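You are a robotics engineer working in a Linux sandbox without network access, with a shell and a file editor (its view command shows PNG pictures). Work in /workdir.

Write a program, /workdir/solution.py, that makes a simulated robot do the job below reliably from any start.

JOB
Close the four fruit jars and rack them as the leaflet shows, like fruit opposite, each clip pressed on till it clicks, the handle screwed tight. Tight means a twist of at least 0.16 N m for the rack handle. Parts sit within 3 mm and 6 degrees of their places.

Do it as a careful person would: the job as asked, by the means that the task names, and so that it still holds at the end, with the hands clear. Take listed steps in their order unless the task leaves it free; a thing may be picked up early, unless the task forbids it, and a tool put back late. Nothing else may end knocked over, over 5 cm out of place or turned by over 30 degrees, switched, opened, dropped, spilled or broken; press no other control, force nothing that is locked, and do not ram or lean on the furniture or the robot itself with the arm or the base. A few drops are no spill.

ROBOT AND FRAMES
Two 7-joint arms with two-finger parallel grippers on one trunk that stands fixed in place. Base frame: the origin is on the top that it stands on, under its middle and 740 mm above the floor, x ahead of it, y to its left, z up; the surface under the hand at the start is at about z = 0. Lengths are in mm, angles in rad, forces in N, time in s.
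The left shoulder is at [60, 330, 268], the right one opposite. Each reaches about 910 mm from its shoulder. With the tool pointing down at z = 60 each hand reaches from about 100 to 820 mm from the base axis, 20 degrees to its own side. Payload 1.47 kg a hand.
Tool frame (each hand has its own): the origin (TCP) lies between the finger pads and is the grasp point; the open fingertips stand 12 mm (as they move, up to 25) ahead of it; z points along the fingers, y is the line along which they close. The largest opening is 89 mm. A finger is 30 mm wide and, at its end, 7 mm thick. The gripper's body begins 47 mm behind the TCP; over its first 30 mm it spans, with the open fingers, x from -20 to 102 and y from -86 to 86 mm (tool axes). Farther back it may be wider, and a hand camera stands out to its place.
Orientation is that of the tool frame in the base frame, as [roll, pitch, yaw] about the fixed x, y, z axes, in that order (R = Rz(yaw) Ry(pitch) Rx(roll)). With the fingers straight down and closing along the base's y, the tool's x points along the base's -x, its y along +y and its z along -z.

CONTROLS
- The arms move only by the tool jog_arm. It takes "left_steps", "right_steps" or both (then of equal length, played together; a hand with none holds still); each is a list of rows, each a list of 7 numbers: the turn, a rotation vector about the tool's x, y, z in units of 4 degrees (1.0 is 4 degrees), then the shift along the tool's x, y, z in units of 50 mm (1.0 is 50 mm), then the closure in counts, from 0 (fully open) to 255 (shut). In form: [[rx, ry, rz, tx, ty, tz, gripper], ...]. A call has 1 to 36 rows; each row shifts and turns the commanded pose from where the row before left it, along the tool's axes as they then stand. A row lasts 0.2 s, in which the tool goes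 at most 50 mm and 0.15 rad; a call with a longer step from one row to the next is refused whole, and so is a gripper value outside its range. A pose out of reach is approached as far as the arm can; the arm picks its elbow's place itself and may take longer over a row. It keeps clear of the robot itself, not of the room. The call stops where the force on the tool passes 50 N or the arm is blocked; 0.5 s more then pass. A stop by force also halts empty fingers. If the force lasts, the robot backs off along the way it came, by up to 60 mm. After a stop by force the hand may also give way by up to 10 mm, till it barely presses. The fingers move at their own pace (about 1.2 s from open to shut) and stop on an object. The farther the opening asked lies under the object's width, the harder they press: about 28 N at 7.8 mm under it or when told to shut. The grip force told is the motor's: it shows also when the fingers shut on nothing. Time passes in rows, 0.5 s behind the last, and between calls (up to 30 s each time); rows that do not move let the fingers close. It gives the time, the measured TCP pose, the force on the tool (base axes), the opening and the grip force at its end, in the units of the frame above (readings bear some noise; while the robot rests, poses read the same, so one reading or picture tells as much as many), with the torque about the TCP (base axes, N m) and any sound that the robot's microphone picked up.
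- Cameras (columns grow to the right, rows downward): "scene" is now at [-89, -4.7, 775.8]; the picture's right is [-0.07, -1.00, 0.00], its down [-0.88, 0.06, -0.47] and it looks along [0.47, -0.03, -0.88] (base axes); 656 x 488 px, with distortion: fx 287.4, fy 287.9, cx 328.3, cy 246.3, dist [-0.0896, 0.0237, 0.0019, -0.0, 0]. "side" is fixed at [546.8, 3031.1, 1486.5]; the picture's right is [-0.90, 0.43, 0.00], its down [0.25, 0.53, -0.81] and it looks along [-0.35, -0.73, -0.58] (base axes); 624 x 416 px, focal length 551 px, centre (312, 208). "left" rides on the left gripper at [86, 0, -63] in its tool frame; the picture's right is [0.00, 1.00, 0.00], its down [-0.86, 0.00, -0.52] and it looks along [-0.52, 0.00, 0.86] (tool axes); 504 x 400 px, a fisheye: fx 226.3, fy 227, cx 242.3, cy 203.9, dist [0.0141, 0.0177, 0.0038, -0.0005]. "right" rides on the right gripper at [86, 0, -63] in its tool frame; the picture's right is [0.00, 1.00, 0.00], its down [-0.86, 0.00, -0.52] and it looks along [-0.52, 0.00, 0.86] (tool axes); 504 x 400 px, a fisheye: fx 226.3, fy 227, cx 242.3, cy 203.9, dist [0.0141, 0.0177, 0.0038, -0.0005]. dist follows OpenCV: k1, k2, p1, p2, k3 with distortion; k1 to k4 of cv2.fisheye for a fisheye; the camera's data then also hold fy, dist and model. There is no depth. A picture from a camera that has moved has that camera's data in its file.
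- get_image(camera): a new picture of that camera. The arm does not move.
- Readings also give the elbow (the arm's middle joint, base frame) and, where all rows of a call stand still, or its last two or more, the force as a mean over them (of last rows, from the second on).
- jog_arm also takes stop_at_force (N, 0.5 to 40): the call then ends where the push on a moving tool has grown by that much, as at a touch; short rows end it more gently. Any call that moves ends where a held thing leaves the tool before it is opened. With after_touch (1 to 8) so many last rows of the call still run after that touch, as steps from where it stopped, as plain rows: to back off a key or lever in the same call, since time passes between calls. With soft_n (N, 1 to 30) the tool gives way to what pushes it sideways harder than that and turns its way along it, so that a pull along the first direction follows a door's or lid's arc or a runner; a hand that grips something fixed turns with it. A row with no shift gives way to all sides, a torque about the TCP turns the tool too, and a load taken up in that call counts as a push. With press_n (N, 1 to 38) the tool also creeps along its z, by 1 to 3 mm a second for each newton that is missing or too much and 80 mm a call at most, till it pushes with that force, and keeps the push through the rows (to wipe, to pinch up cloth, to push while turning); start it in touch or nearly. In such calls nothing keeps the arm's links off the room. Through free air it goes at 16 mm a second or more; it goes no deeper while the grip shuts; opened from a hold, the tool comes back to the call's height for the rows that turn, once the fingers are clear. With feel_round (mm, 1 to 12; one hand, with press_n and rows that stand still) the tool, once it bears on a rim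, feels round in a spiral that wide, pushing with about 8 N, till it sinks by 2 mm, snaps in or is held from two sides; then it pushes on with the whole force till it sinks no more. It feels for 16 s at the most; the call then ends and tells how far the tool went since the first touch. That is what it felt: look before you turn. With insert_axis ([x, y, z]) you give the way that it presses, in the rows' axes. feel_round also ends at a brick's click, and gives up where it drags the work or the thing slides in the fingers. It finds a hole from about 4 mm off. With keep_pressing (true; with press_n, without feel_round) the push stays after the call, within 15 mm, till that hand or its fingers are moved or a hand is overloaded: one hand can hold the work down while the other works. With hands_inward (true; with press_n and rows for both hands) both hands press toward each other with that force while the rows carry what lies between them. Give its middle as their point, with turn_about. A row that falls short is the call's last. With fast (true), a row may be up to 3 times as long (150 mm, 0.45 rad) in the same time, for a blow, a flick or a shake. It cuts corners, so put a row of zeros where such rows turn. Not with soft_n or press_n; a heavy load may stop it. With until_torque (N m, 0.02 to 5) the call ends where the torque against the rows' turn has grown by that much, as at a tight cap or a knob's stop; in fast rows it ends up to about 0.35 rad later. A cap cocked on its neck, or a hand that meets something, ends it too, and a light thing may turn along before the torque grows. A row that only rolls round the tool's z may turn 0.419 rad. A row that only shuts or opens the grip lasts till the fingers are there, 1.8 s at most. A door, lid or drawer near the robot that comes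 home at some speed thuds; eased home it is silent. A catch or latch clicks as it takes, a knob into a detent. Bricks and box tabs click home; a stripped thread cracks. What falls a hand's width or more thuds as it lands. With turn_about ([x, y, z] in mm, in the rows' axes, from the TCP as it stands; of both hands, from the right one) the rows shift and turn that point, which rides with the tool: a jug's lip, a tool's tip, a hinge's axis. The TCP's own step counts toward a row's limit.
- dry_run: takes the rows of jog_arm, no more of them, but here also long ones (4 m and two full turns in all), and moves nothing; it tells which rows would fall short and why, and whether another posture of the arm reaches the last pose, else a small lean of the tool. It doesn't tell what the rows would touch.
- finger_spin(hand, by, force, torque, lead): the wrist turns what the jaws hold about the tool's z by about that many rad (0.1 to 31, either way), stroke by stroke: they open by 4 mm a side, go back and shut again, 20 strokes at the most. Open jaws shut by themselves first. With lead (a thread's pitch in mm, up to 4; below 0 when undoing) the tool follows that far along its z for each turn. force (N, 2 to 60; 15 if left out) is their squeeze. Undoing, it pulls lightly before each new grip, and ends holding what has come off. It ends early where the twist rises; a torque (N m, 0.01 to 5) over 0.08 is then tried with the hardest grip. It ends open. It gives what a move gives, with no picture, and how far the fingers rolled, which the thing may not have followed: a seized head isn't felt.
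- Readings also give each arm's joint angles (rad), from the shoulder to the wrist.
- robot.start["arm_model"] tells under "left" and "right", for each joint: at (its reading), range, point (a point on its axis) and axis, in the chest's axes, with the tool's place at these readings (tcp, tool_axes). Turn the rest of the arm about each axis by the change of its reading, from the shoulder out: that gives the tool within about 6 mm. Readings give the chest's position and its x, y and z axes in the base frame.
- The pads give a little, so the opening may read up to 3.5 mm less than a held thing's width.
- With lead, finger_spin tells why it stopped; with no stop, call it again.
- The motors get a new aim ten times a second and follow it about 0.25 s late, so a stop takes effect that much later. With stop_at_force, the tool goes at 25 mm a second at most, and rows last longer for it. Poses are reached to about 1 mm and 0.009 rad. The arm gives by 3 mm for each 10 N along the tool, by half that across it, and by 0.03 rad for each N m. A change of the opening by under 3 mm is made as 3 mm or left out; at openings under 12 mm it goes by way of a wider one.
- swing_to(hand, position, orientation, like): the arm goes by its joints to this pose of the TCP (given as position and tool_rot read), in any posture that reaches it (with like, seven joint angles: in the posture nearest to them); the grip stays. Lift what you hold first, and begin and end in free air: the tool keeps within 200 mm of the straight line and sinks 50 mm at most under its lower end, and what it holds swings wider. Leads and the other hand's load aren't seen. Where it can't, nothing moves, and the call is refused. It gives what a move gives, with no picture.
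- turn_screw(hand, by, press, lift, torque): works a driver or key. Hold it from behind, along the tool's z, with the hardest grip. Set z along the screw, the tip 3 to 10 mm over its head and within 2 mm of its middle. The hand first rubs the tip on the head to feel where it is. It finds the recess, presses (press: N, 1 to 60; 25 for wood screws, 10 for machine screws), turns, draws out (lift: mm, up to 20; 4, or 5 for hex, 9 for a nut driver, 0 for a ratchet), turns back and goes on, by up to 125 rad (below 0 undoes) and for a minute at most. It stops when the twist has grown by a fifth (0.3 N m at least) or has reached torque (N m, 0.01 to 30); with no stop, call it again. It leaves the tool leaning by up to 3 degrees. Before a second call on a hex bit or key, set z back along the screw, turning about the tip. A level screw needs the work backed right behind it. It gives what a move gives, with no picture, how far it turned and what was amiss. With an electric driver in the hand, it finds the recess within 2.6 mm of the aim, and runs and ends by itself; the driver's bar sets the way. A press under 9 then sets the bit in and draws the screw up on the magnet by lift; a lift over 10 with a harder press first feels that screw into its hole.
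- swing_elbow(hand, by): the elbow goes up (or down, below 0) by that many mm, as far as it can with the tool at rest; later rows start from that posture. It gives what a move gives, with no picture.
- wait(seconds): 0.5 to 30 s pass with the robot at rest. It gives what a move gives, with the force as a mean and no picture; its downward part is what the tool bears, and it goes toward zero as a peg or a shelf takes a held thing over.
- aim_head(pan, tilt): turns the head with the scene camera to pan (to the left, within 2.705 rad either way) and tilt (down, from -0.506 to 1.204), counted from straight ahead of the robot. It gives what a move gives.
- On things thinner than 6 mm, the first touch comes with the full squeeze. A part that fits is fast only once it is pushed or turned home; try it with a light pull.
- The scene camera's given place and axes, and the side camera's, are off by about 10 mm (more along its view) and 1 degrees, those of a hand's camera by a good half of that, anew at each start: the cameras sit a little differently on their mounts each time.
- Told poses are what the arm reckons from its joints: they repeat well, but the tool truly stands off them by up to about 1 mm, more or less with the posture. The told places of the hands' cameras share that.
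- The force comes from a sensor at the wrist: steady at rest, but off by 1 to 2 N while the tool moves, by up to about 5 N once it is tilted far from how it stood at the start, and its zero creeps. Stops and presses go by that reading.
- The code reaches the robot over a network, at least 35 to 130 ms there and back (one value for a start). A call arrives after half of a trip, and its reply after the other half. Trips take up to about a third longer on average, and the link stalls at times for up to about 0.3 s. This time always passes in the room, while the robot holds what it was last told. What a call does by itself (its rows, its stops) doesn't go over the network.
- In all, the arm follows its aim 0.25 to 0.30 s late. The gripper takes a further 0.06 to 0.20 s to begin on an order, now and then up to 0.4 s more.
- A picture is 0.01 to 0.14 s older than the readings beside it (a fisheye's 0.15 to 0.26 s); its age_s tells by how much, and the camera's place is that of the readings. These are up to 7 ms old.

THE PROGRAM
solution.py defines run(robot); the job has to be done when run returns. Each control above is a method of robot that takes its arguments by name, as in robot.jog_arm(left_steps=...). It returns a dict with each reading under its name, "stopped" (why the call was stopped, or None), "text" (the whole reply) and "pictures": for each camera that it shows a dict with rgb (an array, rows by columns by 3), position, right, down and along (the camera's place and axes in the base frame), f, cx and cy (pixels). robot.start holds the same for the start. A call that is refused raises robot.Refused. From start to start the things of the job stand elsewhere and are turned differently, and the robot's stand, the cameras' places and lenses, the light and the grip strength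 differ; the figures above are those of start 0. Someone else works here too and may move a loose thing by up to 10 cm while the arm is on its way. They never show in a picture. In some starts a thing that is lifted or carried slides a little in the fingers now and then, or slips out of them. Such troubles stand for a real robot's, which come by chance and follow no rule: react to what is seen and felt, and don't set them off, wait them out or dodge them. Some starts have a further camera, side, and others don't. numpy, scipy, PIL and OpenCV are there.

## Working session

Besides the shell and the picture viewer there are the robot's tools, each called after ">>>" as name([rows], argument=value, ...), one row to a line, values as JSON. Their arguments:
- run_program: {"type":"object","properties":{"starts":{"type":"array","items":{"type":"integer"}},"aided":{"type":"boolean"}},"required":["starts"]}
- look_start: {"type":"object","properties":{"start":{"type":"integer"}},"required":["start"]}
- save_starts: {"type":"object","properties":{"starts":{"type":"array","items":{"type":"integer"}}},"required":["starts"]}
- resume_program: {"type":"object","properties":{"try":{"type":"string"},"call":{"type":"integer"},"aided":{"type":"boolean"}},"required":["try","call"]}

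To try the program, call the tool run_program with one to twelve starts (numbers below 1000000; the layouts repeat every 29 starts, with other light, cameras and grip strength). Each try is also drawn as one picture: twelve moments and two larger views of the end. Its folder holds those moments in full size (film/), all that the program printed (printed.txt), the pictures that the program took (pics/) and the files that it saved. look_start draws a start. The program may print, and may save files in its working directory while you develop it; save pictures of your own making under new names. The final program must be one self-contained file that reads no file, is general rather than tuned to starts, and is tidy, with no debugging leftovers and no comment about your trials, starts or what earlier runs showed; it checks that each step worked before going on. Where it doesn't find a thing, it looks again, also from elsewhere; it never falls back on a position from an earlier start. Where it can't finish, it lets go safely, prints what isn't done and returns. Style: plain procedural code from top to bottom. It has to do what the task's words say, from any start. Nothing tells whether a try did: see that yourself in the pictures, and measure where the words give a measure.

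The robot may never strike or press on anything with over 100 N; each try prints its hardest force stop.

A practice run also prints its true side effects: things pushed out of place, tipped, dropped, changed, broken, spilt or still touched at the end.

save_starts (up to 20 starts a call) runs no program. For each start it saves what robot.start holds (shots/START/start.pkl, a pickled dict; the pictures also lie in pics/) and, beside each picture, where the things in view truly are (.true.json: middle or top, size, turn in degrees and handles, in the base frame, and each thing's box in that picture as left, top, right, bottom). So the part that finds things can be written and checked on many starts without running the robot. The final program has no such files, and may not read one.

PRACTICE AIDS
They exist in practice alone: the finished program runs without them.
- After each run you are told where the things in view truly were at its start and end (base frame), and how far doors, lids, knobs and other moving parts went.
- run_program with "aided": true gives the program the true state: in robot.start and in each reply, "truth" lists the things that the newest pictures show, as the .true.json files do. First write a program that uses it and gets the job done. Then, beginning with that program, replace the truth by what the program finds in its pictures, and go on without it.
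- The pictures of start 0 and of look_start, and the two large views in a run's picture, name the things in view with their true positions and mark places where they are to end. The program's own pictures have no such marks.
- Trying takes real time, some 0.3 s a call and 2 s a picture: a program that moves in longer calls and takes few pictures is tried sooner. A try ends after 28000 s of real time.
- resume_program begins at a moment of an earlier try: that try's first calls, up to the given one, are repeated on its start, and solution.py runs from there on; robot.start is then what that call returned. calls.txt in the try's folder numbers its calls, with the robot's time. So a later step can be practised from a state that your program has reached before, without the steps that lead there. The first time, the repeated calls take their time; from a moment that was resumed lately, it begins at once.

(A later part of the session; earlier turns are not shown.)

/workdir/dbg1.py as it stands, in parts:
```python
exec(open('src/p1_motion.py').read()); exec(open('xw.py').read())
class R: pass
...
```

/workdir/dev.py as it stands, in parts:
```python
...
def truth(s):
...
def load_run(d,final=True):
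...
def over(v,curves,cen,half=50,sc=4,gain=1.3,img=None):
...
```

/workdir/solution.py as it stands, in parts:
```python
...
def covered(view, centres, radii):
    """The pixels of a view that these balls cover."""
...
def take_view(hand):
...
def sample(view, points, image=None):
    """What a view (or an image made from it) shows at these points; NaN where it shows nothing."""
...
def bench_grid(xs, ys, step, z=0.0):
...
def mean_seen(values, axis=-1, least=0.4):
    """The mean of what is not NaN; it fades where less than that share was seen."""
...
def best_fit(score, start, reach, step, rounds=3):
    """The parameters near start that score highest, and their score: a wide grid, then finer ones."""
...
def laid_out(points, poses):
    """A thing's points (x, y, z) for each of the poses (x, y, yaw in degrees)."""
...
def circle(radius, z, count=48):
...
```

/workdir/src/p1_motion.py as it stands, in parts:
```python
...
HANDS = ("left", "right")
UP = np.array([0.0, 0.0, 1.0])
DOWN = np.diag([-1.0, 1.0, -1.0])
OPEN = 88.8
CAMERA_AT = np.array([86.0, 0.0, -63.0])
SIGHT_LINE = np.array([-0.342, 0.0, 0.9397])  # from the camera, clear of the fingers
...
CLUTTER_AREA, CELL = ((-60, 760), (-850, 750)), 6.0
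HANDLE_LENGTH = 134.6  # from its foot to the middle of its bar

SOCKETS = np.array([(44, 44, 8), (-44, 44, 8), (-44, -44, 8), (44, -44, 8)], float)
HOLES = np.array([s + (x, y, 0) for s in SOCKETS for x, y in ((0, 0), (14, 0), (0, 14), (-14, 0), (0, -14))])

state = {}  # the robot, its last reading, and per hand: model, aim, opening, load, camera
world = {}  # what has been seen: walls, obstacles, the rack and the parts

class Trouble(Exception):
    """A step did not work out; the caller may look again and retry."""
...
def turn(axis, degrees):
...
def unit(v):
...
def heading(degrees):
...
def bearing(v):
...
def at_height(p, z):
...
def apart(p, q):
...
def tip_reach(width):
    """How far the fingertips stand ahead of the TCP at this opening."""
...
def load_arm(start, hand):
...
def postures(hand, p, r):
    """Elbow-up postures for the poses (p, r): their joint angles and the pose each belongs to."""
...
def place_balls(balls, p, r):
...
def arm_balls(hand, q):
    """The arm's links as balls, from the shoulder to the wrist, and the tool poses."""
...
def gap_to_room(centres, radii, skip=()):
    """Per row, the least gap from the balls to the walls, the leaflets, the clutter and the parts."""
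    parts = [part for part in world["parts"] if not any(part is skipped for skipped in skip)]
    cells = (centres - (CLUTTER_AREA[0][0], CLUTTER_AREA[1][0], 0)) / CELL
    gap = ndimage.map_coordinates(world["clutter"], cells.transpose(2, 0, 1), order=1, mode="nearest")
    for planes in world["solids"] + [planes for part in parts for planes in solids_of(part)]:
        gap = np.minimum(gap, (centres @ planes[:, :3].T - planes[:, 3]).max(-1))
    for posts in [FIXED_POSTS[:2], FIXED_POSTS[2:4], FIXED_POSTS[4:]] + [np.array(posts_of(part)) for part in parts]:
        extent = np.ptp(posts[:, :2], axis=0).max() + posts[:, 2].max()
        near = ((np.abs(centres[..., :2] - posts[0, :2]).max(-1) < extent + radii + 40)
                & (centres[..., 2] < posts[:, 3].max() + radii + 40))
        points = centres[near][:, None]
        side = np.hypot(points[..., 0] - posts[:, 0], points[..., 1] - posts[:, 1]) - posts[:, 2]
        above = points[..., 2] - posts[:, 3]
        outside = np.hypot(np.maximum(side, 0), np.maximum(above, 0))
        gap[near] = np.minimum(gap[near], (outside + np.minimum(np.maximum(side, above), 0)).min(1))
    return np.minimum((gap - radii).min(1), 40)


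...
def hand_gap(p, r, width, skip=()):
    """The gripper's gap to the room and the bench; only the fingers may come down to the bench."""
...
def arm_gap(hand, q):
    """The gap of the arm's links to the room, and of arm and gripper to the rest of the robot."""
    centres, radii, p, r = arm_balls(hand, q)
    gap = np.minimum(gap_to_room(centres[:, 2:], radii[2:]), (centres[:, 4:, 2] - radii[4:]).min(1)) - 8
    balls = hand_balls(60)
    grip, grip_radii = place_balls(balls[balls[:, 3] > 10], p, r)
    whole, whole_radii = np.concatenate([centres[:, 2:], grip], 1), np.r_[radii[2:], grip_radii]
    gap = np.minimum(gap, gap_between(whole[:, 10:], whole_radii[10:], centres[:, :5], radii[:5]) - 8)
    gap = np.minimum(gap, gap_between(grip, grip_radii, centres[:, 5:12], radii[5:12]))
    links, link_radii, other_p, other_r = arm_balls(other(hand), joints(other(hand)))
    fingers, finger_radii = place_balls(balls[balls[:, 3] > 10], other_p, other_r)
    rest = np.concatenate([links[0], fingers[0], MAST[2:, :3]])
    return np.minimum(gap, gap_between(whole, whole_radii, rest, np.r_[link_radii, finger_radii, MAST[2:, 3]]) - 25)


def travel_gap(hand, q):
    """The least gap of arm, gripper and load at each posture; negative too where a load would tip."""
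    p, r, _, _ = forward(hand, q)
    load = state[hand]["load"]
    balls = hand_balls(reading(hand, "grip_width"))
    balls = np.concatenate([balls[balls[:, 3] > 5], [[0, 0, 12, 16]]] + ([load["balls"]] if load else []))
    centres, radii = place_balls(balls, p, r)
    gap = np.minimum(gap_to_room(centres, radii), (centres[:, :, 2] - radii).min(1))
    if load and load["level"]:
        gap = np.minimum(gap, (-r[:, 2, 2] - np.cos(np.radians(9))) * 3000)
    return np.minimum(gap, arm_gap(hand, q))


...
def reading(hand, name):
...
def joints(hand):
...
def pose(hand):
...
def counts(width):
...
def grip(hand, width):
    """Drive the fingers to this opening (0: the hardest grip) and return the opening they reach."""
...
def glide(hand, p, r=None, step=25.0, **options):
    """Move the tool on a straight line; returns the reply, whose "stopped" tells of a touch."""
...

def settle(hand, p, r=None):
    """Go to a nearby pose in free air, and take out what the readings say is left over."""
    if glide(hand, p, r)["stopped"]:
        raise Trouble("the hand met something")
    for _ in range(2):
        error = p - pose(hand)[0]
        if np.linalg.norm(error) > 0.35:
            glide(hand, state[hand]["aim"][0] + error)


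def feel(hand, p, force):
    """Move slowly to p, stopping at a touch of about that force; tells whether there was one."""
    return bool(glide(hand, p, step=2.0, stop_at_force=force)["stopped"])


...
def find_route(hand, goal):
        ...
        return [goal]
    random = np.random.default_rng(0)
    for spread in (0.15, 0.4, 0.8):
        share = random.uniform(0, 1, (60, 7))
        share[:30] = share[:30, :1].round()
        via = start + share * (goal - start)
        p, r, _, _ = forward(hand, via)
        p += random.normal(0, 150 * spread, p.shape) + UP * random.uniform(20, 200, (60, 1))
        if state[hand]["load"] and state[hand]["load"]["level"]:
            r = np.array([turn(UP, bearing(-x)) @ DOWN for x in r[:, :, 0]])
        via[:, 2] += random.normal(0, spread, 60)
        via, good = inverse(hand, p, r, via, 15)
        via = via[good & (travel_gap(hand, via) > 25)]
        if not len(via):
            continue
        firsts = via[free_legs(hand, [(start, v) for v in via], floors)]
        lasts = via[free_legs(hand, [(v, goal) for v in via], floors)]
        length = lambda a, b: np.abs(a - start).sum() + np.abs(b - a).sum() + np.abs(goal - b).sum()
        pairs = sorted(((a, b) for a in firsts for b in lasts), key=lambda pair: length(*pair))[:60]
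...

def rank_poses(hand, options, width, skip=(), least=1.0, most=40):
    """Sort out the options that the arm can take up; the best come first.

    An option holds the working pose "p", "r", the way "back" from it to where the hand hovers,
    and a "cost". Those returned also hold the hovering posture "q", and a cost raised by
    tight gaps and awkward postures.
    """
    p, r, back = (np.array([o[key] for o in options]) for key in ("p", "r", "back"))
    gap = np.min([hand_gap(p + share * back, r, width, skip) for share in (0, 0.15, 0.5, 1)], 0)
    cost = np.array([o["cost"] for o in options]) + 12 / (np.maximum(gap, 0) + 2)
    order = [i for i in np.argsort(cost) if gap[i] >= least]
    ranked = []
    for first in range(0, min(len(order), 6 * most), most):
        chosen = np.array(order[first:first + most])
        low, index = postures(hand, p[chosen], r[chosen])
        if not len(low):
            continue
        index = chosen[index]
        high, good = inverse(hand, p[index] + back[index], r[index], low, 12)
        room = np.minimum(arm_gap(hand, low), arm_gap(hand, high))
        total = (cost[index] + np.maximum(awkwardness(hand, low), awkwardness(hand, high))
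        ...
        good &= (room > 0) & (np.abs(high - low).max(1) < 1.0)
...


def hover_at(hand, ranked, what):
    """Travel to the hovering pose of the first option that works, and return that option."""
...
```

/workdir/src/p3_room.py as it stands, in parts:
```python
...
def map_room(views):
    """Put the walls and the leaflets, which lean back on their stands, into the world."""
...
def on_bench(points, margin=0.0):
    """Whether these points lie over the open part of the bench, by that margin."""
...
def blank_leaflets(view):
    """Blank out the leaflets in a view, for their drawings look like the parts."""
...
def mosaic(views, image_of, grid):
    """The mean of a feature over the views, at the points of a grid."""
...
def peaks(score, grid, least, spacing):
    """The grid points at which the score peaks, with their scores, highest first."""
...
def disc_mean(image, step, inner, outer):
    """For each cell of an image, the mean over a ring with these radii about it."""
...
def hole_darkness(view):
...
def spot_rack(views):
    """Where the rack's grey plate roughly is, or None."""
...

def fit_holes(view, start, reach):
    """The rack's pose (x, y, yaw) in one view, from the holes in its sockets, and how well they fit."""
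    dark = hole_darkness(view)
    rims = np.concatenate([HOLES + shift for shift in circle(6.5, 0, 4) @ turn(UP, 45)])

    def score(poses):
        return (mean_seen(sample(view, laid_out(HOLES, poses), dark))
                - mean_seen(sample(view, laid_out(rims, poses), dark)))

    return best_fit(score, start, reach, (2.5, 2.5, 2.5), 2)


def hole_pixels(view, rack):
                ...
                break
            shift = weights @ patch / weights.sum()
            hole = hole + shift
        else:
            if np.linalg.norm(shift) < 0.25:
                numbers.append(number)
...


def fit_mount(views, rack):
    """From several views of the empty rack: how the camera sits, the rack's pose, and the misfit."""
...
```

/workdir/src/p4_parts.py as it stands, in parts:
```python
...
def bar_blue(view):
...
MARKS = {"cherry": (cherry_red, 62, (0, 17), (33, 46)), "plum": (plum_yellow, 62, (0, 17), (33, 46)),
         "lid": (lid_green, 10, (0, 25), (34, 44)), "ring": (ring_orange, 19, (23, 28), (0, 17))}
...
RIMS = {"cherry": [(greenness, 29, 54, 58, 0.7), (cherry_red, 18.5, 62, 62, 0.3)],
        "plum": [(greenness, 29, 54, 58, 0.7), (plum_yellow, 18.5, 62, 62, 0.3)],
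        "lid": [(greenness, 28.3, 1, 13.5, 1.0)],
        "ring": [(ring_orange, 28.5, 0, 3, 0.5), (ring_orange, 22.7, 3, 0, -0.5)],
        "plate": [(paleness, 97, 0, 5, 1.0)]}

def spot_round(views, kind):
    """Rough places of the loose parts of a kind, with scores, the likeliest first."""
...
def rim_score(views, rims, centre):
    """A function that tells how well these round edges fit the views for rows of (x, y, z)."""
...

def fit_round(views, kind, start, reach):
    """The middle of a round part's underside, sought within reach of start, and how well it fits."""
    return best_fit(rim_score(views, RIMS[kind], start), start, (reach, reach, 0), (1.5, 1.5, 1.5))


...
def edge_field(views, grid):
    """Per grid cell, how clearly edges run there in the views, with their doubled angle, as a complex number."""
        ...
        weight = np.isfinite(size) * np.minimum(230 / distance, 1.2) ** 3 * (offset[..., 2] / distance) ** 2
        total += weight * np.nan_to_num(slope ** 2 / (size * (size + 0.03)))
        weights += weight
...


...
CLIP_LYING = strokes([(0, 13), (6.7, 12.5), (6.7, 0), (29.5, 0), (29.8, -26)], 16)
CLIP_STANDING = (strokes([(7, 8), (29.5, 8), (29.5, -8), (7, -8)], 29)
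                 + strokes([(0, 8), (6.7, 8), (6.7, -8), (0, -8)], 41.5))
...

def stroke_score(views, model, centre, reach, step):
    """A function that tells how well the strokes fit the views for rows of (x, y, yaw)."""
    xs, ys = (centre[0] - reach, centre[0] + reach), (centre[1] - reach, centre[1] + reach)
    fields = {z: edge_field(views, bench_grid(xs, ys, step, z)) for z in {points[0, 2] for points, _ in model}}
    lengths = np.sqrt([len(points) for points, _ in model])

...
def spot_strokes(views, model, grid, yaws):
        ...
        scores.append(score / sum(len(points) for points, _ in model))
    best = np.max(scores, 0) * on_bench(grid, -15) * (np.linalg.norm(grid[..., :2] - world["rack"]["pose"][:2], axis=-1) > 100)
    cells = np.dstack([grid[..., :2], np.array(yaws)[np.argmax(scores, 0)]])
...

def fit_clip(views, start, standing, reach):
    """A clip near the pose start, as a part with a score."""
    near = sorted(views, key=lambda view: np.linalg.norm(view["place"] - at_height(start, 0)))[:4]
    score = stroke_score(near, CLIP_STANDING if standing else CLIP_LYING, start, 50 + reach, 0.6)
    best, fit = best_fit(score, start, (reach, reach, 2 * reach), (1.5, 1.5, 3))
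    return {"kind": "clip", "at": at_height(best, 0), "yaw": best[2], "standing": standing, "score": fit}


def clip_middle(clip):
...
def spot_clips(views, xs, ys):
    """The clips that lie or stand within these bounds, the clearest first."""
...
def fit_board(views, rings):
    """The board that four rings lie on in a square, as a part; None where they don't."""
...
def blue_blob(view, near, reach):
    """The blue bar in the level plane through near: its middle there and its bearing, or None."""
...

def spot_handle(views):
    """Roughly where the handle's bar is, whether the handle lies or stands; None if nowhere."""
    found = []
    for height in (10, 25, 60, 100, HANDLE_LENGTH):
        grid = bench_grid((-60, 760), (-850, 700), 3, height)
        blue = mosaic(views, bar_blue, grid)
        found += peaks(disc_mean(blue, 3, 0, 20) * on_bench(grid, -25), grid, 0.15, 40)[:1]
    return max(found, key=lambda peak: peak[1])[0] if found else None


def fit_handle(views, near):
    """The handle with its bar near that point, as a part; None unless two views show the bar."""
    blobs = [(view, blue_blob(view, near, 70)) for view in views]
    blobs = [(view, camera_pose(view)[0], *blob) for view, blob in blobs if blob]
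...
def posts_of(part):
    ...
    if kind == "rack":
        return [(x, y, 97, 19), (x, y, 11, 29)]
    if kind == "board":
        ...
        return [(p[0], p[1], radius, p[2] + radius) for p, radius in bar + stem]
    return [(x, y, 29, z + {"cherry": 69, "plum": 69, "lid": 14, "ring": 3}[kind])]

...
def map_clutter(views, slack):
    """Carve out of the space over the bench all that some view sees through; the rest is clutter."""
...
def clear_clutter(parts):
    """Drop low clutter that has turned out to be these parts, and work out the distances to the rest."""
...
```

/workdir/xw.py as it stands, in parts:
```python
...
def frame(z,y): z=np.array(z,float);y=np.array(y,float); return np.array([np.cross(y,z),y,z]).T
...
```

>>> resume_program(try="runs/027_start0", call=242)

```text
start 0: the program ran to its end; ended at 455 s after 71 calls; force stops 0; side effects: canning handle is still touched; picture: runs/028_start0/film.png
truly, at the start (base frame, mm): preserving rack middle [414.0, -76.0, 15.0], turned -93.0 degrees; cherry jar middle [229.0, -4.0, 35.0], turned 7.0 degrees; rubber ring middle [319.0, -286.0, 18.0], turned -89.0 degrees; glass lid middle [245.0, 129.0, 7.0], turned 82.0 degrees; yellow plum jar middle [141.0, -62.0, 35.0], turned -44.0 degrees; rubber ring middle [321.0, -376.0, 18.0], turned -89.0 degrees; glass lid middle [281.0, 316.0, 7.0], turned -94.0 degrees; cherry jar middle [424.0, 327.0, 35.0], turned -137.0 degrees; rubber ring middle [409.0, -284.0, 18.0], turned -89.0 degrees; glass lid middle [368.0, 116.0, 7.0], turned 90.0 degrees; yellow plum jar middle [147.0, 145.0, 35.0], turned 39.0 degrees; rubber ring middle [411.0, -374.0, 18.0], turned -89.0 degrees; glass lid middle [390.0, 220.0, 7.0],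 turned -173.0 degrees; spring clip middle [598.0, -358.0, 8.0], turned 96.0 degrees; spring clip middle [504.0, -257.0, 8.0], turned -68.0 degrees; spring clip middle [426.0, -494.0, 8.0], turned -141.0 degrees
truly, at the end (base frame, mm): preserving rack middle [414.0, -77.0, 15.0], turned -95.0 degrees; cherry jar middle [375.0, -29.0, 43.0], turned 6.0 degrees; rubber ring middle [375.0, -30.0, 70.0], turned -92.0 degrees; glass lid middle [245.0, 129.0, 7.0], turned 82.0 degrees; yellow plum jar middle [141.0, -62.0, 35.0], turned -44.0 degrees; rubber ring middle [147.0, 145.0, 62.0], turned -95.0 degrees; glass lid middle [281.0, 316.0, 7.0], turned -94.0 degrees; cherry jar middle [424.0, 327.0, 35.0], turned -137.0 degrees; rubber ring middle [142.0, -62.0, 62.0], turned -89.0 degrees; glass lid middle [375.0, -30.0, 78.0], turned 89.0 degrees; yellow plum jar middle [147.0, 145.0, 35.0], turned 39.0 degrees; rubber ring middle [410.0, -367.0, 18.0], turned -91.0 degrees; glass lid middle [390.0, 220.0, 7.0], turned -173.0 degrees; spring clip middle [598.0, -358.0, 8.0], turned 96.0 degrees; spring clip middle [375.0, -29.0, 79.0], turned 176.0 degrees; spring clip middle [426.0, -494.0, 8.0], turned -141.0 degrees
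}
turn 654 [413.7, -77.8, 156.6] F [-1.7, -2.2, 5.6] M [-0.06, -0.18, 0.02] w 18.4 j7 1.04  {'time': 356.3}
turn 744 [413.4, -77.5, 156.6] F [-1.6, -5.4, 5.3] M [-0.3, -0.04, 0.03] w 18.4 j7 2.62  {'time': 359.2}
regrip [413.6, -78.2, 156.9] F [-2.9, 0.6, 0.6] M [0.05, -0.06, 0.03] w 18.4 j7 -0.55  {'time': 371.8}
turn 834 [413.4, -77.6, 156.5] F [-2.1, -0.1, 5.3] M [-0.25, -0.18, 0.02] w 18.4 j7 1.03  {'time': 374.6}
turn 924 [413.8, -77.1, 156.2] F [-2.7, -4.9, 5.3] M [-0.25, -0.02, 0.02] w 18.4 j7 2.62  {'time': 377.5}
regrip [414.0, -77.0, 156.4] F [-1.7, 0.5, 0.4] M [-0.04, -0.04, 0.01] w 18.4 j7 -0.54  {'time': 390.3}
turn 1014 [414.3, -77.9, 156.2] F [-0.3, -1.9, 5.1] M [-0.1, -0.02, 0.02] w 18.4 j7 1.04  {'time': 396.9}
turn 1104 [413.2, -77.8, 155.6] F [-3.2, -5.1, 5.6] M [-0.12, -0.06, 0.01] w 18.4 j7 2.61  {'time': 403.6}
regrip [413.6, -77.4, 155.1] F [0.4, 0.0, 0.0] M [-0.06, -0.1, 0.0] w 18.4 j7 -0.54  {'time': 416.0}
turn 1194 [413.7, -77.4, 154.8] F [0.1, -3.1, 5.5] M [-0.06, -0.07, 0.01] w 18.4 j7 1.04  {'time': 423.0}
turn 1284 [413.6, -77.5, 154.3] F [-1.4, -2.6, 5.6] M [-0.29, -0.02, 0.03] w 18.4 j7 2.62  {'time': 429.7}
regrip [413.3, -78.4, 154.6] F [-0.5, 0.9, 0.1] M [-0.11, -0.07, -0.01] w 18.4 j7 -0.54  {'time': 442.3}
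turn 1374 [412.4, -77.9, 154.3] F [-0.6, 0.3, 0.2] M [-0.07, -0.1, -0.09] w 18.4 j7 0.24 stopped in row 16 (right hand): the torque grew by the amount asked; the commanded pose is {'time': 446.9, 'stopped in row 16 (right hand)': 'the torque grew by the amount asked; the commanded pose is now the measured one'}
tight [412.5, -77.8, 154.2] F [-3.9, -2.4, 8.3] M [-0.12, 0.04, 0.11] w 18.4 j7 0.28  {'time': 447.8}
tight [412.5, -77.7, 154.2] F [-5.4, -3.6, 10.5] M [-0.09, 0.02, 0.16] w 18.4 j7 0.34  {'time': 448.6}
tight [412.5, -77.7, 154.2] F [-5.3, -3.4, 10.6] M [-0.13, -0.01, 0.19] w 18.4 j7 0.39  {'time': 449.4}
tight [412.5, -77.6, 154.2] F [-5.3, -3.6, 10.5] M [-0.11, -0.01, 0.22] w 18.4 j7 0.44  {'time': 450.3}
tight [412.5, -77.6, 154.2] F [-4.2, -3.2, 8.4] M [-0.05, -0.01, 0.25] w 18.4 j7 0.49  {'time': 451.1}
tight [412.5, -77.5, 154.2] F [-4.7, -3.8, 10.5] M [-0.1, 0.08, 0.29] w 18.4 j7 0.55  {'time': 451.9}
tight [412.5, -77.4, 154.2] F [-4.8, -3.6, 10.5] M [-0.13, 0.06, 0.29] w 18.4 j7 0.6  {'time': 452.9}
tight [412.4, -77.4, 154.1] F [-3.9, -3.3, 8.6] M [-0.09, 0.01, 0.45] w 18.4 j7 0.65  {'time': 453.7}
tight [412.5, -76.5, 154.1] F [-4.3, -3.6, 10.5] M [-0.1, 0.06, 0.71] w 19.2 j7 0.7  {'time': 454.5}
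```

```bash
cd /workdir
cat > /tmp/q.py <<'EOF'
exec(open('/workdir/dev.py').read())
import collections
D=collections.defaultdict(list)
for s in range(29):
    for t in truth(s): D[t['name']].append([*t['centre'],t.get('tilt',0),s])
for k,v in D.items():
    v=np.array(v); print(k,len(v),'x',v[:,0].min(),v[:,0].max(),'y',v[:,1].min(),v[:,1].max(),'z',collections.Counter(np.round(v[:,2]).tolist()),'tilt',collections.Counter(np.round(v[:,3]).tolist()))
print(truth(0)[-1])
v=np.array(D['spring clip']); print(np.sort(v[:,0]).astype(int).tolist()); print(np.sort(v[:,1]).astype(int).tolist())
EOF
python /tmp/q.py
```

```text
preserving rack 29 x 185.0 426.0 y -314.0 -31.0 z Counter({15.0: 29}) tilt Counter({0.0: 29})
cherry jar 58 x 63.0 461.0 y -314.0 407.0 z Counter({35.0: 58}) tilt Counter({0.0: 58})
rubber ring 116 x 174.0 411.0 y -605.0 -219.0 z Counter({18.0: 116}) tilt Counter({0.0: 116})
glass lid 116 x 130.0 519.0 y -265.0 375.0 z Counter({7.0: 116}) tilt Counter({0.0: 116})
yellow plum jar 58 x 22.0 516.0 y -424.0 355.0 z Counter({35.0: 58}) tilt Counter({0.0: 58})
spring clip 87 x 52.0 640.0 y -701.0 71.0 z Counter({8.0: 81, 21.0: 6}) tilt Counter({90.0: 81, 0.0: 6})
{'name': 'spring clip', 'centre': [426.0, -494.0, 8.0], 'size': [64.0, 16.0, 42.0], 'yaw': -141.0, 'tilt': 90, 'foot_top_z': [0.0, 16.0], 'box': [-6, 158, 19, 191]}
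[52, 106, 125, 135, 138, 139, 146, 160, 174, 177, 188, 192, 205, 206, 210, 242, 247, 260, 302, 331, 356, 391, 414, 416, 423, 424, 426, 430, 431, 439, 443, 445, 447, 448, 450, 459, 460, 461, 462, 463, 469, 471, 471, 473, 474, 478, 479, 480, 480, 485, 486, 489, 489, 492, 492, 494, 494, 496, 496, 497, 497, 498, 499, 502, 504, 505, 511, 511, 512, 519, 529, 531, 532, 541, 550, 552, 564, 586, 588, 589, 598, 609, 610, 612, 614, 614, 640]
[-701, -678, -673, -662, -626, -608, -604, -602, -583, -573, -570, -567, -556, -553, -550, -548, -534, -532, -529, -526, -522, -506, -495, -494, -485, -474, -474, -472, -471, -464, -461, -458, -456, -455, -449, -449, -448, -441, -435, -434, -432, -421, -421, -418, -417, -407, -405, -399, -398, -387, -386, -385, -377, -373, -370, -369, -362, -358, -358, -356, -338, -325, -324, -319, -296, -288, -287, -284, -281, -274, -274, -271, -261, -257, -252, -248, -216, -198, -195, -177, -166, -164, -142, -111, -97, -42, 71]
```

```bash
cd /workdir && python - <<'EOF'
import re
def sub(f,a,b,n=1):
    s=open(f).read(); assert a in s,(f,a); open(f,'w').write(s.replace(a,b) if n==0 else s.replace(a,b,n))
f='src/p1_motion.py'
sub(f,'''HANDLE_LENGTH = 134.6  # from its foot to the middle of its bar
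''','''HANDLE_LENGTH = 134.6  # from its foot to the middle of its bar
CLIP_LEG = 28.5  # from its feet to its top plate
HOVER = 85.0  # how far above its work a hand stops to look
''')
sub(f,'''
state = {}''','''SEATS = {"cherry": 8, "plum": 8, "ring": 68, "lid": 71, "clip": 58}  # the height of a racked part's underside
HEIGHTS = {"cherry": 69, "plum": 69, "ring": 3, "lid": 14, "clip": 42}
STUD_TOP = 28.6

state = {}''')
sub(f,'''arm_balls(other(hand), joints(other(hand)))''','''arm_balls(other(hand), state[other(hand)]["rest"])''')
sub(f,'''    gap = np.minimum(gap_to_room(centres, radii), (centres[:, :, 2] - radii).min(1))
    if load and load["level"]:
        gap = np.minimum(gap, (-r[:, 2, 2] - np.cos(np.radians(9))) * 3000)
''','''    gap = np.minimum(gap_to_room(centres, radii), (centres[:, :, 2] - radii).min(1) - 50)
    if load and load["level"]:
        gap = np.minimum(gap, (r[:, 2] @ load["rot"][:, 2] - np.cos(np.radians(11))) * 3000)
''')
sub(f,'''        if state[hand]["load"] and state[hand]["load"]["level"]:
            r = np.array([turn(UP, bearing(-x)) @ DOWN for x in r[:, :, 0]])
''','''        load = state[hand]["load"]
        if load and load["level"]:
            r = np.array([turn(UP, bearing(x)) @ load["rot"].T for x in r @ load["rot"][:, 0]])
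''')
sub(f,'''def settle(hand, p, r=None):
    """Go to a nearby pose in free air, and take out what the readings say is left over."""
    if glide(hand, p, r)["stopped"]:
        raise Trouble("the hand met something")
    for _ in range(2):
        error = p - pose(hand)[0]
        if np.linalg.norm(error) > 0.35:
''','''def settle(hand, p, r, point=0 * UP):
    """Go with care to a nearby pose, and take out the error that is left at a point of the tool."""
    if glide(hand, p, r, step=8.0, stop_at_force=8)["stopped"]:
        raise Trouble("the hand met something")
    for _ in range(2):
        error = p - pose(hand)[0] + (r - pose(hand)[1]) @ point
        if np.linalg.norm(error) > 0.4:
''')
sub(f,'''def feel(hand, p, force):
    """Move slowly to p, stopping at a touch of about that force; tells whether there was one."""
    return bool(glide(hand, p, step=2.0, stop_at_force=force)["stopped"])
''','''def shift(hand, way, **options):
    return glide(hand, state[hand]["aim"][0] + way, **options)


def feel(hand, way, force):
    """Move slowly, stopping at a touch of about that force; tells whether there was one."""
    return bool(shift(hand, way, step=2.0, stop_at_force=force)["stopped"])
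''')
sub(f,'''def rank_poses(hand, options, width, skip=(), least=1.0, most=40):''','''def rank_poses(hand, options, skip=(), least=1.0, most=40):''')
sub(f,'''    and a "cost". Those returned also hold the hovering posture "q", and a cost raised by
    tight gaps and awkward postures.
    """
    p, r, back = (np.array([o[key] for o in options]) for key in ("p", "r", "back"))
    gap = np.min([hand_gap(p + share * back, r, width, skip) for share in (0, 0.15, 0.5, 1)], 0)
''','''    the fingers' "opening" and a "cost". Those returned also hold the hovering posture "q", and
    a cost raised by tight gaps and awkward postures.
    """
    if not options:
        return []
    p, r, back, opening = (np.array([o[key] for o in options]) for key in ("p", "r", "back", "opening"))
    gap = np.zeros(len(options))
    for width in set(opening):
        same = opening == width
        gap[same] = np.min([hand_gap((p + share * back)[same], r[same], width, skip) for share in (0, 0.15, 0.5, 1)], 0)
''')
sub(f,'''    return np.minimum((gap - radii).min(1), 40)''','''    return np.minimum((gap - radii).min(1), 40)''')

f='src/p4_parts.py'
sub(f,'''        total += weight * np.nan_to_num(slope ** 2 / (size * (size + 0.03)))''','''        total += weight * np.nan_to_num(slope ** 2 * (1 / (size * (size + 0.03))))''')
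sub(f,'''        "plate": [(paleness, 97, 0, 5, 1.0)]}''','''        "plate": [(paleness, 97, 0, 5, 1.0)],
        "foot": [(paleness, 10.5, 12.5, 12.5, 1.0)]}''')
sub(f,'''def fit_round(views, kind, start, reach):
    """The middle of a round part's underside, sought within reach of start, and how well it fits."""
    return best_fit(rim_score(views, RIMS[kind], start), start, (reach, reach, 0), (1.5, 1.5, 1.5))
''','''def best_views(views, centre, count):
    """The views that show what lies about a point best: from near by and with little in the way."""
    hidden = [np.isnan(sample(view, centre + circle(25, 0, 12))[:, 0]).mean() for view in views]
    costs = [np.linalg.norm(view["place"] - centre) * (1 + 2 * share) for view, share in zip(views, hidden)]
    return [views[i] for i in np.argsort(costs) if hidden[i] < 0.7][:count]


def fit_round(views, kind, start, reach, rise=0):
    """A round part with the middle of its underside within reach of start, and a score for the fit."""
    views = best_views(views, start + (RIMS[kind][0][3] * UP), 3) or views[:1]
    at, score = best_fit(rim_score(views, RIMS[kind], start), start, (reach, reach, rise), (1.5, 1.5, 3))
    return {"kind": kind, "at": at, "score": score}
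''')
sub(f,'''def stroke_score(views, model, centre, reach, step):''','''def stroke_score(views, model, centre, reach, step, lift=0):''')
sub(f,'''edge_field(views, bench_grid(xs, ys, step, z)) for z in {points[0, 2] for points, _ in model}}''','''edge_field(views, bench_grid(xs, ys, step, z + lift)) for z in {p[0, 2] for p, _ in model}}''')
sub(f,'''    best = np.max(scores, 0) * on_bench(grid, -15) * (np.linalg.norm(grid[..., :2] - world["rack"]["pose"][:2], axis=-1) > 100)''','''    best = np.max(scores, 0) * on_bench(grid, -15) * (np.linalg.norm(grid - world["rack"]["at"], axis=-1) > 100)''')
sub(f,'''def fit_clip(views, start, standing, reach):
    """A clip near the pose start, as a part with a score."""
    near = sorted(views, key=lambda view: np.linalg.norm(view["place"] - at_height(start, 0)))[:4]
    score = stroke_score(near, CLIP_STANDING if standing else CLIP_LYING, start, 50 + reach, 0.6)
    best, fit = best_fit(score, start, (reach, reach, 2 * reach), (1.5, 1.5, 3))
    return {"kind": "clip", "at": at_height(best, 0), "yaw": best[2], "standing": standing, "score": fit}
''','''def fit_clip(views, start, standing, reach, lift=0):
    """A clip near the pose start (x, y, yaw) and that far above the bench, as a part with a score."""
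    near = best_views(views, at_height(start, lift + 16), 4) or views[:1]
    score = stroke_score(near, CLIP_STANDING if standing else CLIP_LYING, start, 50 + reach, 0.6, lift)
    best, fit = best_fit(score, start, (reach, reach, 2 * reach), (1.5, 1.5, 3))
    return {"kind": "clip", "at": at_height(best, lift), "yaw": best[2], "standing": standing, "score": fit}
''')
sub(f,'''def spot_handle(views):
    """Roughly where the handle's bar is, whether the handle lies or stands; None if nowhere."""
    found = []
    for height in (10, 25, 60, 100, HANDLE_LENGTH):
        grid = bench_grid((-60, 760), (-850, 700), 3, height)
        blue = mosaic(views, bar_blue, grid)
        found += peaks(disc_mean(blue, 3, 0, 20) * on_bench(grid, -25), grid, 0.15, 40)[:1]
    return max(found, key=lambda peak: peak[1])[0] if found else None
''','''def spot_handle(views):
    """The handle as a part, whether it lies or stands; None if the views don't show it."""
    found = []
    for height in (10, 25, 60, 100, HANDLE_LENGTH):
        grid = bench_grid((-60, 760), (-850, 700), 3, height)
        blue = mean_seen(np.array([sample(view, grid, bar_blue(view)) for view in views]), 0, 2 / len(views))
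        found += peaks(disc_mean(blue, 3, 0, 20) * on_bench(grid, -25), grid, 0.15, 40)[:2]
    for place, _ in sorted(found, key=lambda peak: -peak[1]):
        handle = fit_handle(views, place)
        if handle and handle["score"] > 0.12:
            return handle
    return None
''')
sub(f,'''        return [(x, y, 97, 19), (x, y, 11, 29)]''','''        return [(x, y, 97, 19), (x, y, 11, STUD_TOP)] + [
            (*socket[:2], 29, SEATS[stack[-1]] + HEIGHTS[stack[-1]])
            for socket, stack in zip(sockets(), part["stacks"]) if stack]''')
sub(f,'''z + {"cherry": 69, "plum": 69, "lid": 14, "ring": 3}[kind])]''','''z + HEIGHTS[kind])]''')

f='src/p3_room.py'
sub(f,'''def fit_holes(view, start, reach):
    """The rack's pose (x, y, yaw) in one view, from the holes in its sockets, and how well they fit."""
    dark = hole_darkness(view)
    rims = np.concatenate([HOLES + shift for shift in circle(6.5, 0, 4) @ turn(UP, 45)])

    def score(poses):
        return (mean_seen(sample(view, laid_out(HOLES, poses), dark))
                - mean_seen(sample(view, laid_out(rims, poses), dark)))

    return best_fit(score, start, reach, (2.5, 2.5, 2.5), 2)
''','''def hole_score(view, holes):
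    """A function that tells how well these holes in the rack's sockets fit a view for rows of (x, y, yaw)."""
    dark = hole_darkness(view)
    rims = np.concatenate([holes + step for step in circle(6.5, 0, 4) @ turn(UP, 45)])
    return lambda poses: (mean_seen(sample(view, laid_out(holes, poses), dark))
                          - mean_seen(sample(view, laid_out(rims, poses), dark)))


def fit_holes(view, start, reach):
    """The empty rack's pose (x, y, yaw) in one view, and how well it fits."""
    return best_fit(hole_score(view, HOLES), start, reach, (2.5, 2.5, 2.5), 2)


def sockets():
    rack = world["rack"]
    return rack["at"] + SOCKETS @ turn(UP, rack["yaw"]).T
''')
sub(f,'''            shift = weights @ patch / weights.sum()
            hole = hole + shift
        else:
            if np.linalg.norm(shift) < 0.25:''','''            step = weights @ patch / weights.sum()
            hole = hole + step
        else:
            if np.linalg.norm(step) < 0.25:''')
EOF
cat > src/p5_survey.py <<'EOF'


# ---------------------------------------------------------------- looking about

def other(hand):
    return HANDS[hand == "left"]


def park(hand):
    """Hold a hand high up on its own side, out of the other's way."""
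    side = 1 if hand == "left" else -1
    options = [{"p": np.array([x, side * y, 440.0]), "r": turn(UP, yaw) @ DOWN, "back": 0 * UP, "opening": OPEN,
                "cost": (x + 650 - y) / 150}
               for x in (60, 170, 280) for y in (360, 420, 500, 650) for yaw in range(0, 360, 60)
               if np.hypot(x - 60, y - 330) > 200]
    hover_at(hand, rank_poses(hand, options, least=35), "its resting place")
    state[hand]["rest"] = joints(hand)


def take_turn(hand):
    """Let this hand be the one that works; the other one rests."""
    if state["working"] != hand:
        park(other(hand))
        state["working"] = hand


def about(yaw, spread, cost=0.0):
    return [(yaw + change, cost + abs(change) / 40) for change in range(-spread, spread + 1, 20)]


def look_at(hand, target, distance, yaws, tilts=(10, 0, 20)):
    """A view of the target from about that far, in a list; empty where the arm can't get there."""
    take_turn(hand)
    options = []
    for yaw, yaw_cost in yaws:
        for rank, tilt in enumerate(tilts):
            r = turn(UP, yaw) @ DOWN @ turn((0, 1, 0), tilt)
            options.append({"p": np.array(target) - r @ (distance * SIGHT_LINE + CAMERA_AT), "r": r, "back": 0 * UP,
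                            "opening": reading(hand, "grip_width"), "cost": yaw_cost + 0.7 * rank})
    try:
        hover_at(hand, rank_poses(hand, options, least=12), "a viewpoint")
    except Trouble:
        return []
    return [take_view(hand)]


def look_round(hand, target, distance):
    """Views of a place from three sides."""
    return [blank_leaflets(view) for yaw in (180, 60, -60)
            for view in look_at(hand, target + 30 * heading(yaw), distance, about(yaw, 40), (10, 0, 20, -20, -35))]


def overview():
    """Views of the bench from above everything on it, each hand taking its own half."""
    far = 130 - world["bench"]["edge"]
    spots = {"left": [(240, 420), (430, 400), (430, 130), (230, 130)],
             "right": [(200, far), (500, far), (430, -130), (230, -130)]}
    views = []
    for hand in HANDS:
        grip(hand, OPEN)
        for x, y in spots[hand]:
            views += look_at(hand, (x, y, 0), 440, about(180, 60) + about(0, 60, 0.5))
    return views


def calibrate(hand):
    """Look at the empty rack from all round, and so learn how the hand's camera sits."""
    rack, views = world["rack"], []
    for yaw, aside, distance, tilts in ((180, 60, 230, (10, 20)), (110, -70, 260, (0, 10)), (30, 0, 200, (20, 10)),
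                                        (-50, 70, 260, (0, 10)), (-120, -50, 220, (20, 10))):
        views += look_at(hand, rack["at"] + aside * heading(yaw + 90), distance, about(yaw, 40), tilts + (-20, -35))
    if not views:
        raise Trouble("the rack is out of this hand's sight")
    found, _ = fit_holes(views[0], (*rack["at"][:2], 0), (25, 25, 45))
    for _ in range(2):
        state[hand]["mount"], found, misfit = fit_mount(views, found)
    if misfit > 0.6:
        state[hand]["mount"] = np.zeros(6)
        raise Trouble("the views of the rack don't agree")
    rack.update(at=at_height(found, 0), yaw=found[2])
    return views


# ---------------------------------------------------------------- keeping track of the parts

def parts_of(kind):
    return [part for part in world["parts"] if part["kind"] == kind]


def forget(*parts):
    world["parts"] = [known for known in world["parts"] if not any(known is part for part in parts)]


def still_needed(kind):
    return (2 if kind in JARS else 4) - sum(stack.count(kind) for stack in world["rack"]["stacks"])


def in_rack(part):
    return any(apart(part["at"], socket) < 35 and stack for socket, stack in zip(sockets(), world["rack"]["stacks"]))


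def find_rounds(views, kind):
    """The loose round parts of a kind that the views show, the clearest first."""
    found = []
    for place, _ in spot_round(views, kind)[:9]:
        part = fit_round(views, kind, at_height(place, 12 * (kind == "ring")), 8, 12 * (kind == "ring"))
        if part["score"] > 0.25 and not in_rack(part) and all(apart(part["at"], f["at"]) > 30 for f in found):
            found.append(part)
    return sorted(found, key=lambda part: -part["score"])[:still_needed(kind)]


def take_stock(views):
    """Work out anew from views of the whole bench where the loose parts, bar the clips, and the clutter are."""
    views = [blank_leaflets(view) for view in views]
    forget(*(part for kind in (*MARKS, "handle") for part in parts_of(kind)))
    for kind in MARKS:
        world["parts"] += find_rounds(views, kind)
    found = [spot_handle(views)] + ([] if parts_of("board") else [fit_board(views, parts_of("ring"))])
    world["parts"] += [part for part in found if part]
    map_clutter(views, 0)


def see_rack(views, reach):
    """Refit the rack's pose near where it was; tells whether the views show it there."""
    rack = world["rack"]
    plate = rim_score(views, RIMS["plate"], rack["at"])
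    centre, clear = best_fit(plate, rack["at"], (reach, reach, 0), (2, 2, 2), 1)
    if clear < 0.2:
        return False
    empty = [hole for k, stack in enumerate(rack["stacks"]) if not stack for hole in HOLES[5 * k:5 * k + 5]]
    holes = [hole_score(view, np.array(empty)) for view in views if empty]
    tops = [(k, stack[:3][-1]) for k, stack in enumerate(rack["stacks"]) if stack]
    rims = [(at_height(SOCKETS[k], SEATS[kind])[None], rim_score(views, RIMS[kind], sockets()[k])) for k, kind in tops]

    def score(poses):
        return (plate(poses * (1, 1, 0)) + sum(fit(poses) for fit in holes) * len(empty) / 10 / len(views)
                + sum(fit(laid_out(seat, poses)[:, 0]) for seat, fit in rims) / 4)

    best, _ = best_fit(score, (*centre[:2], rack["yaw"]), (2, 2, 2 * reach), (1, 1, 2))
    rack.update(at=at_height(best, 0), yaw=best[2])
    return True


def find_rack(views):
    """Put the rack where these views show it, wherever that is."""
    place = spot_rack(views)
    if place is None:
        raise Trouble("the rack doesn't show")
    world["rack"]["at"] = at_height(place, 0)


def survey():
    """Map the room, find the rack, learn how the cameras sit, and find the parts."""
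    views = overview()
    map_room(views)
    find_rack(views)
    map_clutter([blank_leaflets({**view, "colour": view["colour"].copy()}) for view in views], 1)
    for hand in HANDS[::-1]:
        if not state[hand]["mount"].any():
            calibrate(hand)
    map_room(views)
    take_stock(views)


def survey_clips(xs, ys):
    """Look closely at a stretch of the bench for the clips, which hardly show from afar."""
    views = []
    for row, y in enumerate(np.linspace(*ys, int((ys[1] - ys[0]) / 190) + 2)):
        for x in np.linspace(*xs, int((xs[1] - xs[0]) / 200) + 2)[::(-1) ** row]:
            if on_bench(np.array([x, y, 0]), -40):
                views += look_at("right" if y < 150 else "left", (x, y, 0), 230, [(a, 0) for a in range(0, 360, 30)])
    note_clips([blank_leaflets(view) for view in views], (xs[0] - 170, xs[1] + 170), (ys[0] - 120, ys[1] + 150))


def note_clips(views, xs, ys):
    """Add the clips that the views show within these bounds to the known parts."""
    for clip in spot_clips(views, xs, ys):
        known = [apart(clip_middle(clip), clip_middle(part)) < 30 for part in parts_of("clip")]
        if clip["score"] > 0.28 and not any(known) and len(known) < still_needed("clip"):
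            world["parts"].append(clip)
    clear_clutter(parts_of("clip"))


def search_for(kind, thorough):
    """Look for loose parts of a kind where none is known."""
    if kind != "clip":
        views = overview()
        if not see_rack(best_views(views, world["rack"]["at"], 3), 10):
            find_rack(views)
        take_stock(views)
        return
    survey_clips((170, 540), (90 - world["bench"]["edge"], -150))
    if thorough or not parts_of("clip"):
        survey_clips((170, 500), (40, 400))


def search_near(hand, place, kind):
    """Look round a place for a part that is no longer where it was."""
    views = look_round(hand, at_height(place, 0), 240 if kind == "clip" else 330)
    if views and kind == "clip":
        note_clips(views, (place[0] - 170, place[0] + 170), (place[1] - 170, place[1] + 170))
    elif views:
        found = [spot_handle(views)] if kind == "handle" else find_rounds(views, kind)
        for part in found:
            if part and apart(part["at"], place) < 250 and all(
                    apart(part["at"], known["at"]) > 30 for known in parts_of(kind)):
                world["parts"].append(part)
                clear_clutter([part])
EOF
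cat > src/p6_carry.py <<'EOF'


# ---------------------------------------------------------------- grips

def frame_of(part):
    """A part's own frame: the middle of its underside and its axes, as if it stood upright."""
    if part["kind"] == "handle":
        y = unit(np.cross(-part["stem"], heading(part["yaw"])))
        return part["at"] + HANDLE_LENGTH * part["stem"], np.array([np.cross(y, -part["stem"]), y, -part["stem"]]).T
    rot = turn(UP, part.get("yaw", 0))
    if part["kind"] == "clip" and not part["standing"]:
        return part["at"] - CLIP_LEG * rot[:, 1] + 8 * UP, rot @ turn((1, 0, 0), -90)
    return part["at"], rot


def part_at(kind, at, rot):
    """The part whose own frame is (at, rot), set down on the bench."""
    part = {"kind": kind, "at": at_height(at, 0), "yaw": bearing(rot[:, 0]), "standing": rot[2, 2] > 0.7}
    if kind == "handle":
        part.update(at=at + HANDLE_LENGTH * rot[:, 2], stem=-rot[:, 2])
    elif not part["standing"]:
        part.update(at=at_height(at + CLIP_LEG * rot[:, 2], 0), yaw=bearing(rot[:, 2]) - 90)
    return part


def balls_of(kind):
    """A part as balls (x, y, z, radius) in its own frame."""
    if kind == "handle":
        return np.array([(x, 0, HANDLE_LENGTH, 11) for x in range(-24, 25, 12)]
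                        + [(0, 0, z, 13 if z < 15 else 7) for z in range(9, 126, 9)])
    if kind == "clip":
        return np.array([(x, 0, 27, 9) for x in range(-28, 29, 8)] + [(0, 0, 36, 10)]
                        + [(x, 0, z, 9) for x in (-29, 29) for z in (7, 17)])
    rings = {"ring": [(25.5, 1.5, 20, 5)], "lid": [(22, 7, 12, 9), (9, 7, 4, 10)]}.get(
        kind, [(20, 8, 10, 9), (0, 30, 1, 29), (22, 59, 12, 10), (0, 52, 1, 22)])
    return np.concatenate([np.c_[circle(radius, z, count), np.full(count, size)] for radius, z, count, size in rings])


def pinches(tip, closing, approach, size, opening, cost, floor=1.2, **more):
    """The two ways of shutting the fingers on something of that size, their tips' middle at tip or above the floor."""
    options = []
    for y in (closing, -closing):
        r = np.array([np.cross(y, approach), y, approach]).T
        lowest = tip[2] - 15 * abs(r[2, 0]) - (opening / 2 + 7) * abs(r[2, 1])
        p = tip - approach * (tip_reach(size) + max(0, floor - lowest) / -approach[2])
        options.append({"p": p, "r": r, "back": -HOVER * approach, "size": size, "opening": opening, "cost": cost,
                        "rests": False, "final": True, **more})
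    return options


def round_grips(part):
    """Jars are taken by the flange, lids by the rim, and rings by their wall."""
    options, at = [], part["at"]
    for yaw in range(0, 360 if part["kind"] == "ring" else 180, 15):
        across = heading(yaw)
        if part["kind"] == "ring":
            options += pinches(at + 23.2 * across, across, -UP, 10.4, 22, 0, 0, rests=True)
            continue
        for tilt in (0, -15, 15, -30, 30, -42, 42):
            approach = turn(across, tilt) @ -UP
            if part["kind"] == "lid":
                tip = at + 3.2 * UP + 9 * unit(approach * (1, 1, 0)) + 15 * abs(np.sin(np.radians(tilt))) * UP
            else:
                tip = at + 57 * UP + 16.3 * approach
            for opening in (76, 67):
                options += pinches(tip, across, approach, 56.8, opening, abs(tilt) / 15 + (76 - opening) / 12)
    return options


def clip_grips(clip):
    """A standing clip is pressed on by its hump, from above; the other grips serve to stand it up or shift it."""
    options, at = [], clip["at"]
    along, legs = heading(clip["yaw"]), heading(clip["yaw"] - 90)
    if clip["standing"]:
        options += pinches(at + 29.3 * UP, along, -UP, 14.8, 28, 0, rests=True)
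        for tilt in range(-45, 46, 15):
            options += pinches(at + 30 * UP, along, turn(along, tilt) @ -UP, 14.8, 26, 1, 30, final=False)
            options += pinches(at + 24 * UP, legs, turn(legs, tilt) @ -UP, 16, 28, 1, final=False)
        return options
    for tilt in (30, 22, 40, 15, 0, -15, -30, -40):
        cos, sin = np.cos(np.radians(tilt)), np.sin(np.radians(tilt))
        approach, height = sin * legs - cos * UP, (1.2 + 15 * abs(sin)) * UP
        for opening in (78, 72):
            cost = abs(tilt - 30) / 25 + (78 - opening) / 6
            options += pinches(at + (27 - 15 * cos) * legs + height, along, approach, 64.4, opening, cost)
        if -15 <= tilt <= 22:
            back = 2 + 15 * cos + 16 * max(-sin, 0) / cos
            options += pinches(at - back * legs + height, along, approach, 14.8, 26, 3.5)
        options += pinches(at - 6.5 * legs + height, legs, sin * along - cos * UP, 13.5, 26, 2 + abs(tilt) / 30,
                           final=False)
    return options


def handle_grips(handle):
    """A standing handle is taken by its bar from above, a lying one by its stem."""
    at, rot = frame_of(handle)
    if handle["standing"]:
        return pinches(handle["at"] - 20.4 * UP, rot[:, 1], -UP, 18.4, 44, 0)
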